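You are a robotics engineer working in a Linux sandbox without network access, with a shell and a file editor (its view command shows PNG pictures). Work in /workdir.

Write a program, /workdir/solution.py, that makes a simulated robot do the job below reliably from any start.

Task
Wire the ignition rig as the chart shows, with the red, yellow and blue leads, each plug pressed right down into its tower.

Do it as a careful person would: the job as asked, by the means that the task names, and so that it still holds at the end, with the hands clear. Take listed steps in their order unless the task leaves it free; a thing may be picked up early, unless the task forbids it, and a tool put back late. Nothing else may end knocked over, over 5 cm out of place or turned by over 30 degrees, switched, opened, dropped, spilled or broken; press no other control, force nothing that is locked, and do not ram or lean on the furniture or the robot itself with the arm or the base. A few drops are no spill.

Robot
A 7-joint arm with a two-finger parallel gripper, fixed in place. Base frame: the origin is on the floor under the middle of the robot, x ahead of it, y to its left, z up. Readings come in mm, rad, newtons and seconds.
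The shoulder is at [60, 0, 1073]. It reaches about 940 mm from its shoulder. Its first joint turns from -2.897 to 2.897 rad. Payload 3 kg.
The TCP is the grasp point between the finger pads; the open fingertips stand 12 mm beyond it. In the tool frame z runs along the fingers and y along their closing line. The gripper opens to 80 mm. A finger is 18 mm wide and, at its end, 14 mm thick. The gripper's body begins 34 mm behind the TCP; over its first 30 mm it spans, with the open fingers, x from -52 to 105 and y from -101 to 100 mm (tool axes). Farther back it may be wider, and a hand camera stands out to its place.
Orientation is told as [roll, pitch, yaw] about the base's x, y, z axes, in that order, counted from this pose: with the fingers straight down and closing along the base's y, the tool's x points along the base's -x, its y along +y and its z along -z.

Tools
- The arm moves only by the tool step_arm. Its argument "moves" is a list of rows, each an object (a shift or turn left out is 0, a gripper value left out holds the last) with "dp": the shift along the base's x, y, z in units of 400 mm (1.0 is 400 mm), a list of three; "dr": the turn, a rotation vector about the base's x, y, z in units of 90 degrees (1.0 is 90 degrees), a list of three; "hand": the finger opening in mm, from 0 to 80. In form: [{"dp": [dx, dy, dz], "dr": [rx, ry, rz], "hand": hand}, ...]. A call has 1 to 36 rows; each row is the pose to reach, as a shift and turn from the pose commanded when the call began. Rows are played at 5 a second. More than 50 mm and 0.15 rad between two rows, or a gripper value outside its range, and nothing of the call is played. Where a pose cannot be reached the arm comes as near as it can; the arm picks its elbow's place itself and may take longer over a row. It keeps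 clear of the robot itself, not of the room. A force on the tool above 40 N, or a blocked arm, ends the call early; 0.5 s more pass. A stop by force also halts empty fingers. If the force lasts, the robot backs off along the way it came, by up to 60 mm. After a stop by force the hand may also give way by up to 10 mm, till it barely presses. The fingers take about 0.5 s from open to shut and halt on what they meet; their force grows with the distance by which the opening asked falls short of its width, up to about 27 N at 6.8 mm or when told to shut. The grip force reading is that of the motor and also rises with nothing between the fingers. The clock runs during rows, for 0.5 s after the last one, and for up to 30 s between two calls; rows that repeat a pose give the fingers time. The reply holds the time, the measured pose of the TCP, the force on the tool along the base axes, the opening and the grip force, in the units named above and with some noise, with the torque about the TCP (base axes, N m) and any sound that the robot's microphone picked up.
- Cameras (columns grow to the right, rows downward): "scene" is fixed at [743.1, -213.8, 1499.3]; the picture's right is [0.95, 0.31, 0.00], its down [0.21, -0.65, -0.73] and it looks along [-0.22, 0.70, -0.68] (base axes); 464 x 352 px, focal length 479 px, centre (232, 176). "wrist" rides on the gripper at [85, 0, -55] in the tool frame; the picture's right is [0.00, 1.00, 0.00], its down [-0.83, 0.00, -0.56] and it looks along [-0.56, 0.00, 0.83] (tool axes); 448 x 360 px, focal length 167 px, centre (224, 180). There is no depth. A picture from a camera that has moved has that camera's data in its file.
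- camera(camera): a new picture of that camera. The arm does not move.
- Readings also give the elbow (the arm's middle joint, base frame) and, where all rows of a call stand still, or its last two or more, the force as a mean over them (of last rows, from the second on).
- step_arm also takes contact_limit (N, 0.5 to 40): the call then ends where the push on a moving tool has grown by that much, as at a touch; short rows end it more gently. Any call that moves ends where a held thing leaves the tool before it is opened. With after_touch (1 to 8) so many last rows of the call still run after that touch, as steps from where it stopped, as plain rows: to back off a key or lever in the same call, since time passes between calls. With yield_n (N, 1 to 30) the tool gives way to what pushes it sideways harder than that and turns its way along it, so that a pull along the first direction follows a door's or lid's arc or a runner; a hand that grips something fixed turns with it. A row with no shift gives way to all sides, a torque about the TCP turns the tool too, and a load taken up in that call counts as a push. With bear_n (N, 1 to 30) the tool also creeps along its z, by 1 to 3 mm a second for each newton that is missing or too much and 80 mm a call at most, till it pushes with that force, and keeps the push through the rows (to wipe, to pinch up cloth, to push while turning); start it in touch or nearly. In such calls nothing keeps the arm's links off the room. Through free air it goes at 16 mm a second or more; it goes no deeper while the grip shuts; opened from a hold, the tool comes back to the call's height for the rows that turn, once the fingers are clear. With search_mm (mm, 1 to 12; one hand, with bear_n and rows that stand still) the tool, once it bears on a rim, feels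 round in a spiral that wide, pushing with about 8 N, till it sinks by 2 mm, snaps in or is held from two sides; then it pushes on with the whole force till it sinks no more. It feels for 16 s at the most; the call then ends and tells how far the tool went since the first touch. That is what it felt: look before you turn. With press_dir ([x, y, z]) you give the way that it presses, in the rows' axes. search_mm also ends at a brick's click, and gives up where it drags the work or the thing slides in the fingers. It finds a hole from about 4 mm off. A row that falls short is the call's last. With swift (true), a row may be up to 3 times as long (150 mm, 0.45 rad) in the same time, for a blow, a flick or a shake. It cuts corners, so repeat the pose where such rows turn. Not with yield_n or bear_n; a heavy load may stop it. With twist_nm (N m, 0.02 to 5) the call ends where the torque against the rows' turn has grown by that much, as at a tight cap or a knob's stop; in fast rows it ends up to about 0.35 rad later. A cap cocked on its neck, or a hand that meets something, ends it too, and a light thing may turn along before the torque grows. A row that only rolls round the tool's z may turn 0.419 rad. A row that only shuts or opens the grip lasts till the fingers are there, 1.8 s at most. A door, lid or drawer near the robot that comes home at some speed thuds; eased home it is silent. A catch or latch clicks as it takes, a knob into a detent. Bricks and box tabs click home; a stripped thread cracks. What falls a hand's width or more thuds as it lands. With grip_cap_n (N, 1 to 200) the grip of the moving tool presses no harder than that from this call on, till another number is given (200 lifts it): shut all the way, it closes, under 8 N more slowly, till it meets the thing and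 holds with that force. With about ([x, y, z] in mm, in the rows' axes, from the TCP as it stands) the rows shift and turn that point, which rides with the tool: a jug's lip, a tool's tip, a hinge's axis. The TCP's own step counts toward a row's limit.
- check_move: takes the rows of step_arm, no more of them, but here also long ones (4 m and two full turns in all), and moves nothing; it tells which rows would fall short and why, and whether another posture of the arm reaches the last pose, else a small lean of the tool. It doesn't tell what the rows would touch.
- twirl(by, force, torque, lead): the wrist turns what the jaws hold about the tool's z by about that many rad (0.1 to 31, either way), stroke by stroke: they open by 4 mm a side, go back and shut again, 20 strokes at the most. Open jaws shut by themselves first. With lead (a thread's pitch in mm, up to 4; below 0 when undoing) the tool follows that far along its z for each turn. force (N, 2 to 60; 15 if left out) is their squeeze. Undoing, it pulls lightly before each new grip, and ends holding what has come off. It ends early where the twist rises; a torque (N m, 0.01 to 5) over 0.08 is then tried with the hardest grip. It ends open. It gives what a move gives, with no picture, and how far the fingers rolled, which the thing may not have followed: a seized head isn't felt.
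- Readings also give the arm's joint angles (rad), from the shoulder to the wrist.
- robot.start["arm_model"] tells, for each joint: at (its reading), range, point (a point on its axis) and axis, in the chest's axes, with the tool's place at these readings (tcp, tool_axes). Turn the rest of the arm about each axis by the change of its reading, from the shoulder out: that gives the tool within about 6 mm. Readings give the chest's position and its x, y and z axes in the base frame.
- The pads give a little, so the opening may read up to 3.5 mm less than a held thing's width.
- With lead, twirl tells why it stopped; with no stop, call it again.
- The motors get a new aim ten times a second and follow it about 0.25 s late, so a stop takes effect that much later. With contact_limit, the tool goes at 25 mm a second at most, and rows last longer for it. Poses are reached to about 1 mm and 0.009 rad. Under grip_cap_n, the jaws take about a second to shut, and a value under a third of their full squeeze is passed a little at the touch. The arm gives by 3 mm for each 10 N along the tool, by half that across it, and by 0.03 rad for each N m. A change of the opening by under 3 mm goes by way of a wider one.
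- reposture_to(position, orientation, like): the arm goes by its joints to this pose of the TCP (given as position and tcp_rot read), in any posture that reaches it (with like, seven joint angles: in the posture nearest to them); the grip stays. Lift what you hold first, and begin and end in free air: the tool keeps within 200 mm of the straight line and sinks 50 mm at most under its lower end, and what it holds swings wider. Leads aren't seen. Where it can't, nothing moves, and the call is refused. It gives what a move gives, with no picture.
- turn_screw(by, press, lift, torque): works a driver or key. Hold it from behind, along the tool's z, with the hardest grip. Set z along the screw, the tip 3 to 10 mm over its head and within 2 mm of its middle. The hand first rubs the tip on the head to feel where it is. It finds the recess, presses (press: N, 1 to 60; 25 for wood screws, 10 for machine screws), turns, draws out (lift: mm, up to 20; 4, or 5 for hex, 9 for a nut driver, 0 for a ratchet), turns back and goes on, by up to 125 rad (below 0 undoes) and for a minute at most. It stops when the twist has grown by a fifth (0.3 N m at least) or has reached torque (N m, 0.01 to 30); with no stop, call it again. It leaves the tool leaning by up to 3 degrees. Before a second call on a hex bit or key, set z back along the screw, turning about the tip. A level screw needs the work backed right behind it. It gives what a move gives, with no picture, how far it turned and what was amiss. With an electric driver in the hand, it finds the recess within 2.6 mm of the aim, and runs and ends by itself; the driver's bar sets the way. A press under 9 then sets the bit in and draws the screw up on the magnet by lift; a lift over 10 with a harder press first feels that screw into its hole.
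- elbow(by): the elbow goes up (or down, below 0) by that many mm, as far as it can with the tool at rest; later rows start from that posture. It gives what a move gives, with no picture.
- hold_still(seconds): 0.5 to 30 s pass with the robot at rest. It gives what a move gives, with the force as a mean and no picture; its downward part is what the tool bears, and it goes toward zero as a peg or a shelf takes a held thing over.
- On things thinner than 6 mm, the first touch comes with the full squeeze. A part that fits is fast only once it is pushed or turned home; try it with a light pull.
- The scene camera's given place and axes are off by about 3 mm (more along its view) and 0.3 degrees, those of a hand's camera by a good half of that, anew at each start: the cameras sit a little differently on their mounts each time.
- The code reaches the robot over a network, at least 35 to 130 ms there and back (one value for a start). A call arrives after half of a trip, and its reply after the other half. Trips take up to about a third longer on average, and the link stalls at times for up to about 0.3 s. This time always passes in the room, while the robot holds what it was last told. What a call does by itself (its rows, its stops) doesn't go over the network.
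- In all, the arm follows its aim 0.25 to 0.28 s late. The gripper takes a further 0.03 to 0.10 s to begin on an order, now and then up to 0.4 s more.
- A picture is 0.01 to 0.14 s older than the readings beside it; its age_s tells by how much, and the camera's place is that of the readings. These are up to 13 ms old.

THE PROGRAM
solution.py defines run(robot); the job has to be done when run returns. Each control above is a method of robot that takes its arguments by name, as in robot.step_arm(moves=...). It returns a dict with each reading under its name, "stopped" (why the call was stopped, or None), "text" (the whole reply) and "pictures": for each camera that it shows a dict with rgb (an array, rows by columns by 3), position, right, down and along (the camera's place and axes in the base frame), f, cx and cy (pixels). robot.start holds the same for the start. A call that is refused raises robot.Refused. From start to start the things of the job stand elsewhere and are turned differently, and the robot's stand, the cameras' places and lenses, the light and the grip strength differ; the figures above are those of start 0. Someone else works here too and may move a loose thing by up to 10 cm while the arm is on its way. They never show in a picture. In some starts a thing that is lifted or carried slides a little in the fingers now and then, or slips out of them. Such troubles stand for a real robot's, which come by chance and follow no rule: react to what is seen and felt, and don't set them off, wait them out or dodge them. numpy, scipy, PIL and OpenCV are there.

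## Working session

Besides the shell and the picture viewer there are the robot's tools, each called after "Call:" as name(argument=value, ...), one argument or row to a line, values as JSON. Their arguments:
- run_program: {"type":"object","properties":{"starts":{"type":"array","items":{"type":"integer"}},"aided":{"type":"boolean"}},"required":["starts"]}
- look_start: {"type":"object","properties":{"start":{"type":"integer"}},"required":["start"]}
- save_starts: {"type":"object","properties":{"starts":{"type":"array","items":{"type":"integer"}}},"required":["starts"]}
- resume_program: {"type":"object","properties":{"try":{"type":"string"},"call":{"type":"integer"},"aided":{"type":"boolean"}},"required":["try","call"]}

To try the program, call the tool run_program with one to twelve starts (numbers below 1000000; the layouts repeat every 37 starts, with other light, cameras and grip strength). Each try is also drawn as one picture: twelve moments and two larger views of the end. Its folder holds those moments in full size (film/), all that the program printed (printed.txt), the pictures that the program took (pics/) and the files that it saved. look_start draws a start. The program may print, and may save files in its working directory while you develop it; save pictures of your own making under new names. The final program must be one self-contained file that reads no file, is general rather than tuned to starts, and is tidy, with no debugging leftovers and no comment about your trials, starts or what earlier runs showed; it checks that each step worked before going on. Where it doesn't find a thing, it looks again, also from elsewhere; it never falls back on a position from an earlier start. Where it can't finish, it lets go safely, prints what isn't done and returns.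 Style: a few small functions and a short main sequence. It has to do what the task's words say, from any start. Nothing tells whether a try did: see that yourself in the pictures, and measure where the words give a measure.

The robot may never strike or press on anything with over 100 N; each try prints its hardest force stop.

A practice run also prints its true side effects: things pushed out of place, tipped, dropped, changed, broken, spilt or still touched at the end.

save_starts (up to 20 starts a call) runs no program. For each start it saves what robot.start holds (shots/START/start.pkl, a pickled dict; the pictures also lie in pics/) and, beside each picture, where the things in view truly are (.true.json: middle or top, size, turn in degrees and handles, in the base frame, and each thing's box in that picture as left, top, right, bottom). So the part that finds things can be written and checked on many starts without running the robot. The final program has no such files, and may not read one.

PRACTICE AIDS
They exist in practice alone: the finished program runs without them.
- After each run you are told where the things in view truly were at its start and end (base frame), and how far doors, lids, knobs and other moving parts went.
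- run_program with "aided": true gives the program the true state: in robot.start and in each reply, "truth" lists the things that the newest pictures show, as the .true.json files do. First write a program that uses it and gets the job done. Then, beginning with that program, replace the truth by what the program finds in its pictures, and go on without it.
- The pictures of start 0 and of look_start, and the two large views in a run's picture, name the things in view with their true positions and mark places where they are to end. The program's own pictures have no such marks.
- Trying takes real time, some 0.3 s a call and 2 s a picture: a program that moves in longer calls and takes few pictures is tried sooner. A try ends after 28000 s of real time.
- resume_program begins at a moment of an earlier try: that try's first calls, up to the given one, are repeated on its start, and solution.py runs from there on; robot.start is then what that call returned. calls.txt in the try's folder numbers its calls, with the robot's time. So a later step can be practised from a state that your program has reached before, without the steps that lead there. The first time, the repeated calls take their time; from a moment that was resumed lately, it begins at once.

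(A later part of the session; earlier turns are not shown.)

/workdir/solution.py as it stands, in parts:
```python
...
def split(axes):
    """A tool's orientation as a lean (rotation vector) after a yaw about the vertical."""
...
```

```bash
cd /workdir; cp solution.py /workdir/final_024.py; ls runs/024_start308; cat > chk.py <<'EOF'
import re,sys,numpy as np
TOW={'coil': -112, 'd1': -47, 'centre': -16, 'd2': 15,'t1': 82, 't2': 122}
want={'red':{'coil','centre'},'yellow':{'d1','t1'},'blue':{'d2','t2'}}
txt=open(sys.argv[1]).read()
for line in txt.strip().split('\n'):
    s,rest=line.split(':',1)
    m=re.search(r'rig (\S+) (\S+) (\S+)',rest); rx,ry,yaw=map(float,m.groups())
    a=np.radians(yaw); R=np.array([[np.cos(a),np.sin(a)],[-np.sin(a),np.cos(a)]])
    out=[];got={c:set() for c in want}
    for c,x,y,z,t in re.findall(r'(red|yellow|blue) (\S+) (\S+) (\S+) (\S+)',rest):
        t=np.radians(float(t)); p=np.array([float(x),float(y)])-4.5*np.array([np.cos(t),np.sin(t)])
        l=R@(p-(rx,ry)); n=min(TOW,key=lambda k:abs(TOW[k]-l[0])); got[c].add(n)
        out.append(f"{c[0]}:{n} off {np.hypot(l[0]-TOW[n],l[1]):.1f} z{z}")
    print(s, 'OK' if got==want else 'WRONG', ' | '.join(out))
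EOF
cat > /tmp/r24.txt <<'EOF'
300: red 535 459 864 35 red 462 521 864 31 yellow 606 396 864 80 yellow 512 477 864 9 blue 635 370 864 92 blue 558 434 864 -13 rig 543 445 -41
301: red 532 324 864 36 red 464 390 864 18 yellow 505 339 864 -94 yellow 593 254 864 176 blue 551 304 865 86 blue 627 229 864 80 rig 539 311 -44
302: red 420 -515 864 -31 red 485 -450 864 -81 yellow 346 -577 864 102 yellow 434 -491 864 -173 blue 323 -607 864 30 blue 394 -539 864 -94 rig 405 -524 -135
303: red 650 311 864 -30 red 651 218 864 10 yellow 643 247 864 -153 yellow 643 120 864 -179 blue 652 80 864 6 blue 649 183 864 -61 rig 647 202 -90
304: red 450 554 864 24 red 517 489 864 59 yellow 581 415 864 -156 yellow 488 504 864 -149 blue 616 393 864 69 blue 538 468 864 87 rig 526 474 -44
305: red 584 505 864 97 red 513 567 864 69 yellow 556 521 864 171 yellow 656 436 864 -156 blue 692 416 864 73 blue 613 482 864 12 rig 597 490 -40
306: red 593 466 864 103 red 530 530 864 11 yellow 666 394 864 41 yellow 574 486 865 52 blue 692 367 864 78 blue 619 438 864 -14 rig 605 449 -45
307: red 389 451 864 51 red 318 513 864 31 yellow 363 464 864 -92 yellow 456 380 864 -142 blue 490 361 864 87 blue 410 432 864 83 rig 398 437 -41
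308: red 602 397 864 45 red 534 459 864 -9 yellow 665 327 865 169 yellow 578 411 864 -62 blue 694 298 864 -172 blue 617 374 864 163 rig 610 383 -44
309: red 469 512 864 43 red 403 578 864 6 yellow 443 527 864 -108 yellow 531 438 864 -157 blue 562 407 864 -108 blue 489 483 864 -81 rig 477 498 -45
310: red 509 491 864 56 red 440 560 864 74 yellow 483 505 864 -108 yellow 571 416 864 -152 blue 606 394 864 63 blue 533 465 864 -4 rig 518 476 -45
311: red 456 452 864 59 red 387 515 864 19 yellow 426 469 864 -180 yellow 522 382 864 -162 blue 554 360 864 119 blue 481 427 864 -17 rig 465 438 -42
EOF
python3 chk.py /tmp/r24.txt; for s in 300 301 302 303 304 305 306 307 308 309 310 311; do echo $s; head -c 600 runs/024_start$s/calls.txt | head -3; done | head -20
```

```text
calls.txt
film
film.png
pics
printed.txt
solution.py
300 OK r:centre off 1.0 z864 | r:coil off 0.4 z864 | y:t1 off 0.5 z864 | y:d1 off 0.5 z864 | b:t2 off 0.5 z864 | b:d2 off 0.7 z864
301 OK r:centre off 1.2 z864 | r:coil off 1.3 z864 | y:d1 off 0.2 z864 | y:t1 off 0.6 z864 | b:d2 off 1.4 z865 | b:t2 off 1.8 z864
302 OK r:centre off 0.2 z864 | r:coil off 0.8 z864 | y:t1 off 0.6 z864 | y:d1 off 0.4 z864 | b:t2 off 1.1 z864 | b:d2 off 0.1 z864
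303 OK r:coil off 1.2 z864 | r:centre off 0.9 z864 | y:d1 off 0.0 z864 | y:t1 off 0.5 z864 | b:t2 off 0.7 z864 | b:d2 off 0.2 z864
304 OK r:coil off 0.6 z864 | r:centre off 0.2 z864 | y:t1 off 0.2 z864 | y:d1 off 0.5 z864 | b:t2 off 0.8 z864 | b:d2 off 1.0 z864
305 OK r:centre off 0.3 z864 | r:coil off 0.8 z864 | y:d1 off 0.6 z864 | y:t1 off 0.6 z864 | b:t2 off 0.3 z864 | b:d2 off 0.7 z864
306 OK r:centre off 1.3 z864 | r:coil off 1.0 z864 | y:t1 off 0.4 z864 | y:d1 off 0.6 z865 | b:t2 off 0.2 z864 | b:d2 off 1.2 z864
307 OK r:centre off 0.2 z864 | r:coil off 0.7 z864 | y:d1 off 0.9 z864 | y:t1 off 0.6 z864 | b:t2 off 0.6 z864 | b:d2 off 0.4 z864
308 OK r:centre off 0.4 z864 | r:coil off 1.1 z864 | y:t1 off 0.4 z865 | y:d1 off 0.7 z864 | b:t2 off 0.8 z864 | b:d2 off 0.5 z864
309 OK r:centre off 0.4 z864 | r:coil off 0.8 z864 | y:d1 off 0.6 z864 | y:t1 off 0.3 z864 | b:t2 off 0.5 z864 | b:d2 off 0.7 z864
310 OK r:centre off 0.2 z864 | r:coil off 0.5 z864 | y:d1 off 0.4 z864 | y:t1 off 1.0 z864 | b:t2 off 0.4 z864 | b:d2 off 0.1 z864
311 OK r:centre off 0.8 z864 | r:coil off 1.1 z864 | y:d1 off 0.6 z864 | y:t1 off 0.4 z864 | b:t2 off 0.6 z864 | b:d2 off 0.7 z864
300
1 0.1 s camera
2 1.3 s step_arm
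3 5.1 s step_arm
301
1 0.1 s camera
2 1.3 s step_arm
3 4.7 s step_arm
302
1 0.1 s camera
2 1.4 s step_arm
3 4.4 s step_arm
303
1 0.1 s camera
2 1.3 s step_arm
3 5.3 s step_arm
304
1 0.0 s camera
2 1.3 s step_arm
3 4.3 s step_arm
```

View /workdir/runs/024_start308/film.png

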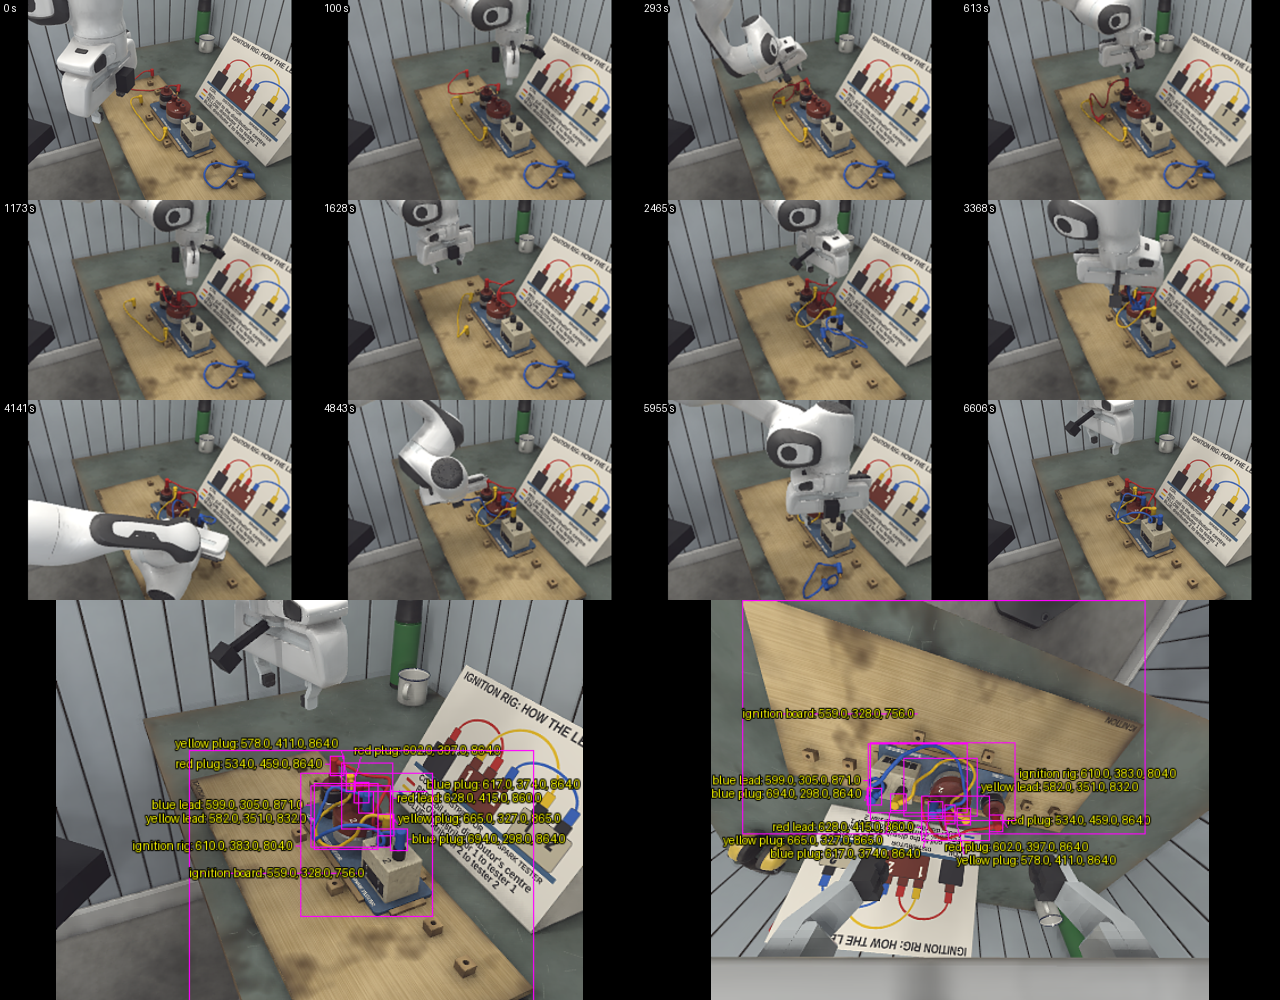

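Call:
run_program(
  starts=[312,313,314,315,316,317,318,319,320,321,322,323],
  aided=false,
)

```text
start 312: the program ran to its end; ended at 1284 s after 556 calls; force stops 0; side effects: none; picture: runs/025_start312/film.png
truly, at the start (base frame, mm): red lead middle [271.0, 571.0, 763.0]; red plug middle [276.0, 580.0, 775.0], turned 85.0 degrees; yellow lead middle [404.0, 258.0, 769.0]; yellow plug middle [328.0, 368.0, 777.0], turned -133.0 degrees; yellow plug middle [541.0, 220.0, 777.0], turned -133.0 degrees; blue lead middle [708.0, 196.0, 769.0]; blue plug middle [700.0, 282.0, 778.0], turned -176.0 degrees; blue plug middle [754.0, 239.0, 778.0], turned -26.0 degrees; ignition rig middle [536.0, 378.0, 804.0], turned -41.0 degrees; ignition board middle [487.0, 321.0, 756.0], turned -41.0 degrees
truly, at the end (base frame, mm): red lead middle [503.0, 450.0, 841.0]; red plug middle [526.0, 392.0, 864.0], turned 73.0 degrees; red plug middle [455.0, 452.0, 864.0], turned 21.0 degrees; yellow lead middle [483.0, 336.0, 847.0]; yellow plug middle [496.0, 409.0, 864.0], turned 173.0 degrees; yellow plug middle [595.0, 322.0, 864.0], turned -144.0 degrees; blue lead middle [640.0, 376.0, 841.0]; blue plug middle [552.0, 368.0, 864.0], turned -5.0 degrees; blue plug middle [627.0, 302.0, 864.0], turned 120.0 degrees; ignition rig middle [536.0, 378.0, 804.0], turned -41.0 degrees; ignition board middle [488.0, 321.0, 756.0], turned -41.0 degrees
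Trying again: the plug did not go in.

start 313: the program ran to its end; ended at 1262 s after 563 calls; force stops 0; side effects: none; picture: runs/025_start313/film.png
truly, at the start (base frame, mm): red lead middle [293.0, 627.0, 768.0]; red plug middle [360.0, 698.0, 764.0], turned -78.0 degrees; red plug middle [365.0, 643.0, 778.0], turned -159.0 degrees; yellow lead middle [360.0, 339.0, 772.0]; yellow plug middle [331.0, 452.0, 782.0], turned -137.0 degrees; yellow plug middle [488.0, 261.0, 778.0], turned 154.0 degrees; blue lead middle [675.0, 414.0, 761.0]; blue plug middle [631.0, 351.0, 775.0], turned 47.0 degrees; blue plug middle [697.0, 308.0, 778.0], turned 105.0 degrees
truly, at the end (base frame, mm): red lead middle [475.0, 543.0, 863.0]; red plug middle [444.0, 474.0, 864.0], turned 14.0 degrees; red plug middle [379.0, 544.0, 864.0], turned 9.0 degrees; yellow lead middle [403.0, 402.0, 848.0]; yellow plug middle [415.0, 492.0, 864.0], turned -135.0 degrees; yellow plug middle [502.0, 399.0, 864.0], turned -156.0 degrees; blue lead middle [538.0, 401.0, 851.0]; blue plug middle [535.0, 375.0, 864.0], turned 64.0 degrees; blue plug middle [464.0, 447.0, 864.0], turned -38.0 degrees; ignition rig middle [450.0, 461.0, 804.0], turned -47.0 degrees; ignition board middle [395.0, 410.0, 756.0], turned -47.0 degrees
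Trying again: the plug did not go in.

start 314: the program ran to its end; ended at 1236 s after 523 calls; force stops 0; side effects: none; picture: runs/025_start314/film.png
truly, at the start (base frame, mm): red lead middle [253.0, 552.0, 771.0]; red plug middle [361.0, 652.0, 778.0], turned -152.0 degrees; red plug middle [321.0, 481.0, 778.0], turned -152.0 degrees; yellow lead middle [438.0, 267.0, 774.0]; yellow plug middle [370.0, 406.0, 771.0], turned -44.0 degrees; yellow plug middle [482.0, 210.0, 763.0], turned -66.0 degrees; blue lead middle [641.0, 203.0, 766.0]; blue plug middle [660.0, 290.0, 774.0], turned -40.0 degrees; blue plug middle [715.0, 141.0, 773.0], turned 110.0 degrees; ignition rig middle [505.0, 408.0, 804.0], turned -45.0 degrees; ignition board middle [452.0, 355.0, 756.0], turned -45.0 degrees
truly, at the end (base frame, mm): red lead middle [469.0, 445.0, 834.0]; red plug middle [430.0, 488.0, 864.0], turned 12.0 degrees; red plug middle [496.0, 424.0, 864.0], turned 57.0 degrees; yellow lead middle [474.0, 399.0, 882.0]; yellow plug middle [559.0, 349.0, 864.0], turned -160.0 degrees; yellow plug middle [472.0, 437.0, 864.0], turned -78.0 degrees; blue lead middle [582.0, 329.0, 851.0]; blue plug middle [590.0, 327.0, 864.0], turned 108.0 degrees; blue plug middle [520.0, 398.0, 864.0], turned -6.0 degrees; ignition rig middle [505.0, 409.0, 804.0], turned -45.0 degrees; ignition board middle [452.0, 355.0, 756.0], turned -45.0 degrees

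start 315: the program ran to its end; ended at 1793 s after 781 calls; force stops 0; side effects: none; picture: runs/025_start315/film.png
truly, at the start (base frame, mm): red lead middle [267.0, 577.0, 775.0]; red plug middle [265.0, 688.0, 778.0], turned -16.0 degrees; red plug middle [343.0, 571.0, 782.0], turned -131.0 degrees; yellow lead middle [446.0, 342.0, 762.0]; yellow plug middle [313.0, 419.0, 768.0], turned 9.0 degrees; yellow plug middle [534.0, 298.0, 765.0], turned -20.0 degrees; blue lead middle [678.0, 308.0, 770.0]; blue plug middle [667.0, 397.0, 776.0], turned 90.0 degrees; blue plug middle [783.0, 250.0, 778.0], turned -106.0 degrees; ignition rig middle [501.0, 425.0, 804.0], turned -42.0 degrees; ignition board middle [451.0, 369.0, 756.0], turned -42.0 degrees
truly, at the end (base frame, mm): red lead middle [447.0, 498.0, 832.0]; red plug middle [490.0, 440.0, 864.0], turned 65.0 degrees; red plug middle [422.0, 501.0, 864.0], turned 16.0 degrees; yellow lead middle [468.0, 405.0, 838.0]; yellow plug middle [461.0, 456.0, 864.0], turned -176.0 degrees; yellow plug middle [560.0, 367.0, 864.0], turned -111.0 degrees; blue lead middle [532.0, 389.0, 849.0]; blue plug middle [516.0, 418.0, 864.0], turned 32.0 degrees; blue plug middle [594.0, 349.0, 864.0], turned 69.0 degrees; ignition rig middle [501.0, 425.0, 804.0], turned -42.0 degrees; ignition board middle [451.0, 369.0, 756.0], turned -42.0 degrees

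start 316: the program ran to its end; ended at 1496 s after 637 calls; force stops 0; side effects: none; picture: runs/025_start316/film.png
truly, at the start (base frame, mm): red lead middle [287.0, 598.0, 768.0]; red plug middle [301.0, 664.0, 777.0], turned 13.0 degrees; red plug middle [336.0, 640.0, 778.0], turned -111.0 degrees; yellow lead middle [364.0, 307.0, 772.0]; yellow plug middle [318.0, 428.0, 782.0], turned -135.0 degrees; yellow plug middle [452.0, 276.0, 779.0], turned -81.0 degrees; blue lead middle [639.0, 201.0, 763.0]; blue plug middle [608.0, 332.0, 778.0], turned -165.0 degrees; blue plug middle [733.0, 171.0, 762.0], turned -47.0 degrees; ignition board middle [384.0, 387.0, 756.0], turned -46.0 degrees; ignition rig middle [438.0, 439.0, 804.0], turned -46.0 degrees
truly, at the end (base frame, mm): red lead middle [456.0, 507.0, 830.0]; red plug middle [364.0, 523.0, 864.0], turned 37.0 degrees; red plug middle [430.0, 455.0, 864.0], turned 55.0 degrees; yellow lead middle [434.0, 389.0, 826.0]; yellow plug middle [406.0, 469.0, 864.0], turned -86.0 degrees; yellow plug middle [491.0, 379.0, 864.0], turned -156.0 degrees; blue lead middle [474.0, 382.0, 845.0]; blue plug middle [525.0, 355.0, 864.0], turned 55.0 degrees; blue plug middle [448.0, 433.0, 864.0], turned 101.0 degrees; ignition rig middle [438.0, 439.0, 804.0], turned -46.0 degrees; ignition board middle [384.0, 387.0, 756.0], turned -46.0 degrees
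Trying again: the fingers met something beside the lead.

start 317: the program ran to its end; ended at 1211 s after 549 calls; force stops 0; side effects: none; picture: runs/025_start317/film.png
truly, at the start (base frame, mm): red lead middle [427.0, 641.0, 769.0]; red plug middle [457.0, 638.0, 777.0], turned 75.0 degrees; red plug middle [530.0, 570.0, 765.0], turned 175.0 degrees; yellow lead middle [574.0, 251.0, 772.0]; yellow plug middle [490.0, 360.0, 782.0], turned -133.0 degrees; yellow plug middle [652.0, 203.0, 778.0], turned -23.0 degrees; blue lead middle [826.0, 142.0, 768.0]; blue plug middle [806.0, 228.0, 778.0], turned -89.0 degrees; blue plug middle [854.0, 247.0, 765.0], turned -107.0 degrees; ignition board middle [556.0, 321.0, 756.0], turned -45.0 degrees; ignition rig middle [609.0, 374.0, 804.0], turned -45.0 degrees
truly, at the end (base frame, mm): red lead middle [570.0, 402.0, 867.0]; red plug middle [594.0, 383.0, 864.0], turned -149.0 degrees; red plug middle [534.0, 452.0, 864.0], turned -27.0 degrees; yellow lead middle [590.0, 341.0, 851.0]; yellow plug middle [573.0, 410.0, 864.0], turned 141.0 degrees; yellow plug middle [670.0, 313.0, 864.0], turned -56.0 degrees; blue lead middle [671.0, 274.0, 865.0]; blue plug middle [695.0, 293.0, 864.0], turned 112.0 degrees; blue plug middle [622.0, 360.0, 864.0], turned -67.0 degrees; ignition rig middle [609.0, 375.0, 804.0], turned -45.0 degrees; ignition board middle [556.0, 321.0, 756.0], turned -45.0 degrees

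start 318: the program ran to its end; ended at 1504 s after 650 calls; force stops 0; side effects: none; picture: runs/025_start318/film.png
truly, at the start (base frame, mm): red lead middle [261.0, 716.0, 764.0]; red plug middle [268.0, 776.0, 775.0], turned 112.0 degrees; red plug middle [365.0, 709.0, 778.0], turned -91.0 degrees; yellow lead middle [457.0, 437.0, 763.0]; yellow plug middle [326.0, 491.0, 769.0], turned 81.0 degrees; yellow plug middle [559.0, 388.0, 765.0], turned -14.0 degrees; blue lead middle [673.0, 361.0, 775.0]; blue plug middle [687.0, 437.0, 777.0], turned 15.0 degrees; blue plug middle [722.0, 244.0, 778.0], turned 115.0 degrees
truly, at the end (base frame, mm): red lead middle [486.0, 580.0, 861.0]; red plug middle [514.0, 544.0, 864.0], turned 56.0 degrees; red plug middle [447.0, 609.0, 864.0], turned 17.0 degrees; yellow lead middle [527.0, 471.0, 855.0]; yellow plug middle [491.0, 558.0, 864.0], turned -65.0 degrees; yellow plug middle [576.0, 471.0, 864.0], turned -179.0 degrees; blue lead middle [570.0, 478.0, 852.0]; blue plug middle [613.0, 446.0, 864.0], turned 37.0 degrees; blue plug middle [537.0, 517.0, 864.0], turned -11.0 degrees; ignition rig middle [522.0, 529.0, 804.0], turned -45.0 degrees; ignition board middle [469.0, 475.0, 756.0], turned -45.0 degrees

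start 319: the program ran to its end; ended at 957 s after 406 calls; force stops 0; side effects: none; picture: runs/025_start319/film.png
truly, at the start (base frame, mm): red lead middle [249.0, 765.0, 770.0]; red plug middle [335.0, 810.0, 778.0], turned 132.0 degrees; red plug middle [326.0, 736.0, 782.0], turned -135.0 degrees; yellow lead middle [389.0, 576.0, 781.0]; yellow plug middle [329.0, 692.0, 777.0], turned 49.0 degrees; yellow plug middle [460.0, 461.0, 782.0], turned -135.0 degrees; blue lead middle [724.0, 472.0, 784.0]; blue plug middle [673.0, 561.0, 759.0], turned -8.0 degrees; blue plug middle [714.0, 475.0, 766.0], turned -12.0 degrees
truly, at the end (base frame, mm): red lead middle [480.0, 698.0, 833.0]; red plug middle [467.0, 594.0, 864.0], turned 38.0 degrees; red plug middle [398.0, 663.0, 864.0], turned 60.0 degrees; yellow lead middle [423.0, 580.0, 857.0]; yellow plug middle [437.0, 613.0, 864.0], turned -176.0 degrees; yellow plug middle [529.0, 519.0, 864.0], turned -134.0 degrees; blue lead middle [530.0, 500.0, 885.0]; blue plug middle [565.0, 495.0, 864.0], turned 4.0 degrees; blue plug middle [489.0, 568.0, 864.0], turned -21.0 degrees; ignition rig middle [475.0, 580.0, 804.0], turned -45.0 degrees; ignition board middle [421.0, 527.0, 756.0], turned -45.0 degrees
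Trying again: the fingers met something beside the lead.

start 320: the program ran to its end; ended at 1935 s after 867 calls; force stops 1, the hardest at 40 N; side effects: none; picture: runs/025_start320/film.png
truly, at the start (base frame, mm): red lead middle [387.0, 467.0, 772.0]; red plug middle [392.0, 546.0, 778.0], turned -175.0 degrees; red plug middle [474.0, 506.0, 778.0], turned -52.0 degrees; yellow lead middle [453.0, 222.0, 770.0]; yellow plug middle [404.0, 318.0, 782.0], turned -138.0 degrees; yellow plug middle [535.0, 143.0, 776.0], turned 38.0 degrees; blue lead middle [771.0, 80.0, 765.0]; blue plug middle [726.0, 182.0, 778.0], turned -125.0 degrees; blue plug middle [792.0, 126.0, 778.0], turned -11.0 degrees; ignition rig middle [524.0, 323.0, 804.0], turned -49.0 degrees; ignition board middle [467.0, 274.0, 756.0], turned -49.0 degrees; wiring chart middle [631.0, 592.0, 873.0], turned -51.0 degrees
truly, at the end (base frame, mm): red lead middle [472.0, 389.0, 855.0]; red plug middle [455.0, 409.0, 864.0], turned 11.0 degrees; red plug middle [518.0, 335.0, 864.0], turned -9.0 degrees; yellow lead middle [541.0, 274.0, 851.0]; yellow plug middle [492.0, 354.0, 864.0], turned -111.0 degrees; yellow plug middle [576.0, 257.0, 864.0], turned -105.0 degrees; blue lead middle [580.0, 238.0, 860.0]; blue plug middle [537.0, 308.0, 864.0], turned -47.0 degrees; blue plug middle [603.0, 235.0, 864.0], turned 106.0 degrees; ignition rig middle [524.0, 323.0, 804.0], turned -49.0 degrees; ignition board middle [467.0, 274.0, 756.0], turned -49.0 degrees
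Trying again: the plug did not come with the fingers.
Trying again: the lead caught on something or slipped out.
Trying again: the lead caught on something or slipped out.

start 321: the program ran to its end; ended at 2361 s after 1009 calls; force stops 1, the hardest at 40 N; side effects: none; picture: runs/025_start321/film.png
truly, at the start (base frame, mm): red lead middle [313.0, 679.0, 767.0]; red plug middle [208.0, 727.0, 778.0], turned -159.0 degrees; red plug middle [412.0, 708.0, 777.0], turned 7.0 degrees; yellow lead middle [404.0, 407.0, 773.0]; yellow plug middle [323.0, 495.0, 778.0], turned -28.0 degrees; yellow plug middle [510.0, 356.0, 778.0], turned 95.0 degrees; blue lead middle [611.0, 296.0, 768.0]; blue plug middle [697.0, 417.0, 765.0], turned -155.0 degrees; blue plug middle [694.0, 227.0, 778.0], turned -142.0 degrees; ignition rig middle [485.0, 509.0, 804.0], turned -47.0 degrees; ignition board middle [431.0, 458.0, 756.0], turned -47.0 degrees
truly, at the end (base frame, mm): red lead middle [443.0, 594.0, 854.0]; red plug middle [479.0, 524.0, 864.0], turned 37.0 degrees; red plug middle [414.0, 592.0, 864.0], turned 15.0 degrees; yellow lead middle [509.0, 503.0, 854.0]; yellow plug middle [538.0, 448.0, 864.0], turned -163.0 degrees; yellow plug middle [454.0, 539.0, 864.0], turned -87.0 degrees; blue lead middle [615.0, 483.0, 838.0]; blue plug middle [501.0, 498.0, 864.0], turned -7.0 degrees; blue plug middle [574.0, 422.0, 864.0], turned 26.0 degrees; ignition rig middle [486.0, 509.0, 804.0], turned -47.0 degrees; ignition board middle [431.0, 458.0, 756.0], turned -47.0 degrees
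Trying again: the plug did not go in.
Trying again: the fingers met something beside the lead.
Trying again: the fingers met something beside the lead.

start 322: the program ran to its end; ended at 2166 s after 921 calls; force stops 0; side effects: none; picture: runs/025_start322/film.png
truly, at the start (base frame, mm): red lead middle [276.0, 646.0, 770.0]; red plug middle [329.0, 739.0, 778.0], turned -128.0 degrees; red plug middle [360.0, 691.0, 778.0], turned -130.0 degrees; yellow lead middle [317.0, 428.0, 777.0]; yellow plug middle [281.0, 490.0, 763.0], turned 100.0 degrees; yellow plug middle [423.0, 341.0, 768.0], turned 178.0 degrees; blue lead middle [679.0, 329.0, 768.0]; blue plug middle [605.0, 408.0, 778.0], turned -93.0 degrees; blue plug middle [703.0, 432.0, 765.0], turned -52.0 degrees
truly, at the end (base frame, mm): red lead middle [397.0, 589.0, 835.0]; red plug middle [445.0, 543.0, 864.0], turned 46.0 degrees; red plug middle [376.0, 609.0, 864.0], turned 24.0 degrees; yellow lead middle [494.0, 493.0, 859.0]; yellow plug middle [508.0, 474.0, 864.0], turned 162.0 degrees; yellow plug middle [421.0, 557.0, 864.0], turned -72.0 degrees; blue lead middle [516.0, 473.0, 846.0]; blue plug middle [468.0, 519.0, 864.0], turned -8.0 degrees; blue plug middle [545.0, 447.0, 864.0], turned 28.0 degrees; ignition rig middle [453.0, 529.0, 804.0], turned -44.0 degrees; ignition board middle [401.0, 475.0, 756.0], turned -44.0 degrees
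Trying again: the plug did not go in.
Trying again: the plug did not go in.
Trying again: the plug did not go in.

start 323: the program ran to its end; ended at 1334 s after 566 calls; force stops 0; side effects: none; picture: runs/025_start323/film.png
truly, at the start (base frame, mm): red lead middle [215.0, 641.0, 775.0]; red plug middle [176.0, 701.0, 778.0], turned -107.0 degrees; red plug middle [295.0, 685.0, 778.0], turned 113.0 degrees; yellow lead middle [328.0, 326.0, 773.0]; yellow plug middle [247.0, 424.0, 778.0], turned -36.0 degrees; yellow plug middle [426.0, 350.0, 782.0], turned -134.0 degrees; blue lead middle [578.0, 254.0, 767.0]; blue plug middle [539.0, 309.0, 778.0], turned 44.0 degrees; blue plug middle [678.0, 246.0, 776.0], turned 149.0 degrees; ignition board middle [386.0, 416.0, 756.0], turned -45.0 degrees; ignition rig middle [439.0, 469.0, 804.0], turned -45.0 degrees
truly, at the end (base frame, mm): red lead middle [425.0, 557.0, 823.0]; red plug middle [431.0, 484.0, 864.0], turned 50.0 degrees; red plug middle [364.0, 549.0, 864.0], turned 9.0 degrees; yellow lead middle [416.0, 395.0, 850.0]; yellow plug middle [407.0, 498.0, 864.0], turned -78.0 degrees; yellow plug middle [493.0, 409.0, 864.0], turned -142.0 degrees; blue lead middle [481.0, 427.0, 877.0]; blue plug middle [451.0, 463.0, 864.0], turned 78.0 degrees; blue plug middle [528.0, 387.0, 864.0], turned 61.0 degrees; ignition rig middle [439.0, 469.0, 804.0], turned -45.0 degrees; ignition board middle [386.0, 416.0, 756.0], turned -45.0 degrees
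Trying again: the fingers met something beside the lead.
```

```bash
cd /workdir; cmp solution.py final_024.py && cmp solution.py runs/025_start323/solution.py && echo same; cat > /tmp/r25.txt <<'EOF'
312: red 526 392 864 73 red 455 452 864 21 yellow 496 409 864 173 yellow 595 322 864 -144 blue 552 368 864 -5 blue 627 302 864 120 rig 536 378 -41
313: red 444 474 864 14 red 379 544 864 9 yellow 415 492 864 -135 yellow 502 399 864 -156 blue 535 375 864 64 blue 464 447 864 -38 rig 450 461 -47
314: red 430 488 864 12 red 496 424 864 57 yellow 559 349 864 -160 yellow 472 437 864 -78 blue 590 327 864 108 blue 520 398 864 -6 rig 505 409 -45
315: red 490 440 864 65 red 422 501 864 16 yellow 461 456 864 -176 yellow 560 367 864 -111 blue 516 418 864 32 blue 594 349 864 69 rig 501 425 -42
316: red 364 523 864 37 red 430 455 864 55 yellow 406 469 864 -86 yellow 491 379 864 -156 blue 525 355 864 55 blue 448 433 864 101 rig 438 439 -46
317: red 594 383 864 -149 red 534 452 864 -27 yellow 573 410 864 141 yellow 670 313 864 -56 blue 695 293 864 112 blue 622 360 864 -67 rig 609 375 -45
318: red 514 544 864 56 red 447 609 864 17 yellow 491 558 864 -65 yellow 576 471 864 -179 blue 613 446 864 37 blue 537 517 864 -11 rig 522 529 -45
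319: red 467 594 864 38 red 398 663 864 60 yellow 437 613 864 -176 yellow 529 519 864 -134 blue 565 495 864 4 blue 489 568 864 -21 rig 475 580 -45
320: red 455 409 864 11 red 518 335 864 -9 yellow 492 354 864 -111 yellow 576 257 864 -105 blue 537 308 864 -47 blue 603 235 864 106 rig 524 323 -49
321: red 479 524 864 37 red 414 592 864 15 yellow 538 448 864 -163 yellow 454 539 864 -87 blue 501 498 864 -7 blue 574 422 864 26 rig 486 509 -47
322: red 445 543 864 46 red 376 609 864 24 yellow 508 474 864 162 yellow 421 557 864 -72 blue 468 519 864 -8 blue 545 447 864 28 rig 453 529 -44
323: red 431 484 864 50 red 364 549 864 9 yellow 407 498 864 -78 yellow 493 409 864 -142 blue 451 463 864 78 blue 528 387 864 61 rig 439 469 -45
EOF
python3 chk.py /tmp/r25.txt; grep -l "Not done" runs/02[45]_*/printed.txt
```

```text
same
312 OK r:centre off 1.1 z864 | r:coil off 1.3 z864 | y:d1 off 0.4 z864 | y:t1 off 0.9 z864 | b:d2 off 0.3 z864 | b:t2 off 1.2 z864
313 OK r:centre off 0.6 z864 | r:coil off 1.0 z864 | y:d1 off 0.3 z864 | y:t1 off 0.3 z864 | b:t2 off 0.8 z864 | b:d2 off 0.3 z864
314 OK r:coil off 1.2 z864 | r:centre off 0.2 z864 | y:t1 off 0.5 z864 | y:d1 off 1.1 z864 | b:t2 off 0.1 z864 | b:d2 off 0.1 z864
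315 OK r:centre off 1.0 z864 | r:coil off 0.2 z864 | y:d1 off 0.6 z864 | y:t1 off 1.1 z864 | b:d2 off 0.7 z864 | b:t2 off 1.6 z864
316 OK r:coil off 0.8 z864 | r:centre off 1.0 z864 | y:d1 off 0.8 z864 | y:t1 off 0.8 z864 | b:t2 off 0.3 z864 | b:d2 off 0.6 z864
317 OK r:centre off 1.0 z864 | r:coil off 0.2 z864 | y:d1 off 1.3 z864 | y:t1 off 0.6 z864 | b:t2 off 1.4 z864 | b:d2 off 0.7 z864
318 OK r:centre off 0.8 z864 | r:coil off 0.5 z864 | y:d1 off 0.4 z864 | y:t1 off 0.5 z864 | b:t2 off 1.3 z864 | b:d2 off 0.5 z864
319 OK r:centre off 0.2 z864 | r:coil off 0.1 z864 | y:d1 off 0.3 z864 | y:t1 off 0.9 z864 | b:t2 off 1.2 z864 | b:d2 off 0.8 z864
320 OK r:coil off 0.6 z864 | r:centre off 0.6 z864 | y:d1 off 0.5 z864 | y:t1 off 0.7 z864 | b:d2 off 0.4 z864 | b:t2 off 0.3 z864
321 OK r:centre off 0.7 z864 | r:coil off 0.1 z864 | y:t1 off 0.5 z864 | y:d1 off 0.2 z864 | b:d2 off 0.6 z864 | b:t2 off 0.8 z864
322 OK r:centre off 0.5 z864 | r:coil off 0.7 z864 | y:t1 off 0.6 z864 | y:d1 off 0.6 z864 | b:d2 off 1.1 z864 | b:t2 off 0.7 z864
323 OK r:centre off 0.5 z864 | r:coil off 0.3 z864 | y:d1 off 0.3 z864 | y:t1 off 0.9 z864 | b:d2 off 0.5 z864 | b:t2 off 0.6 z864
```

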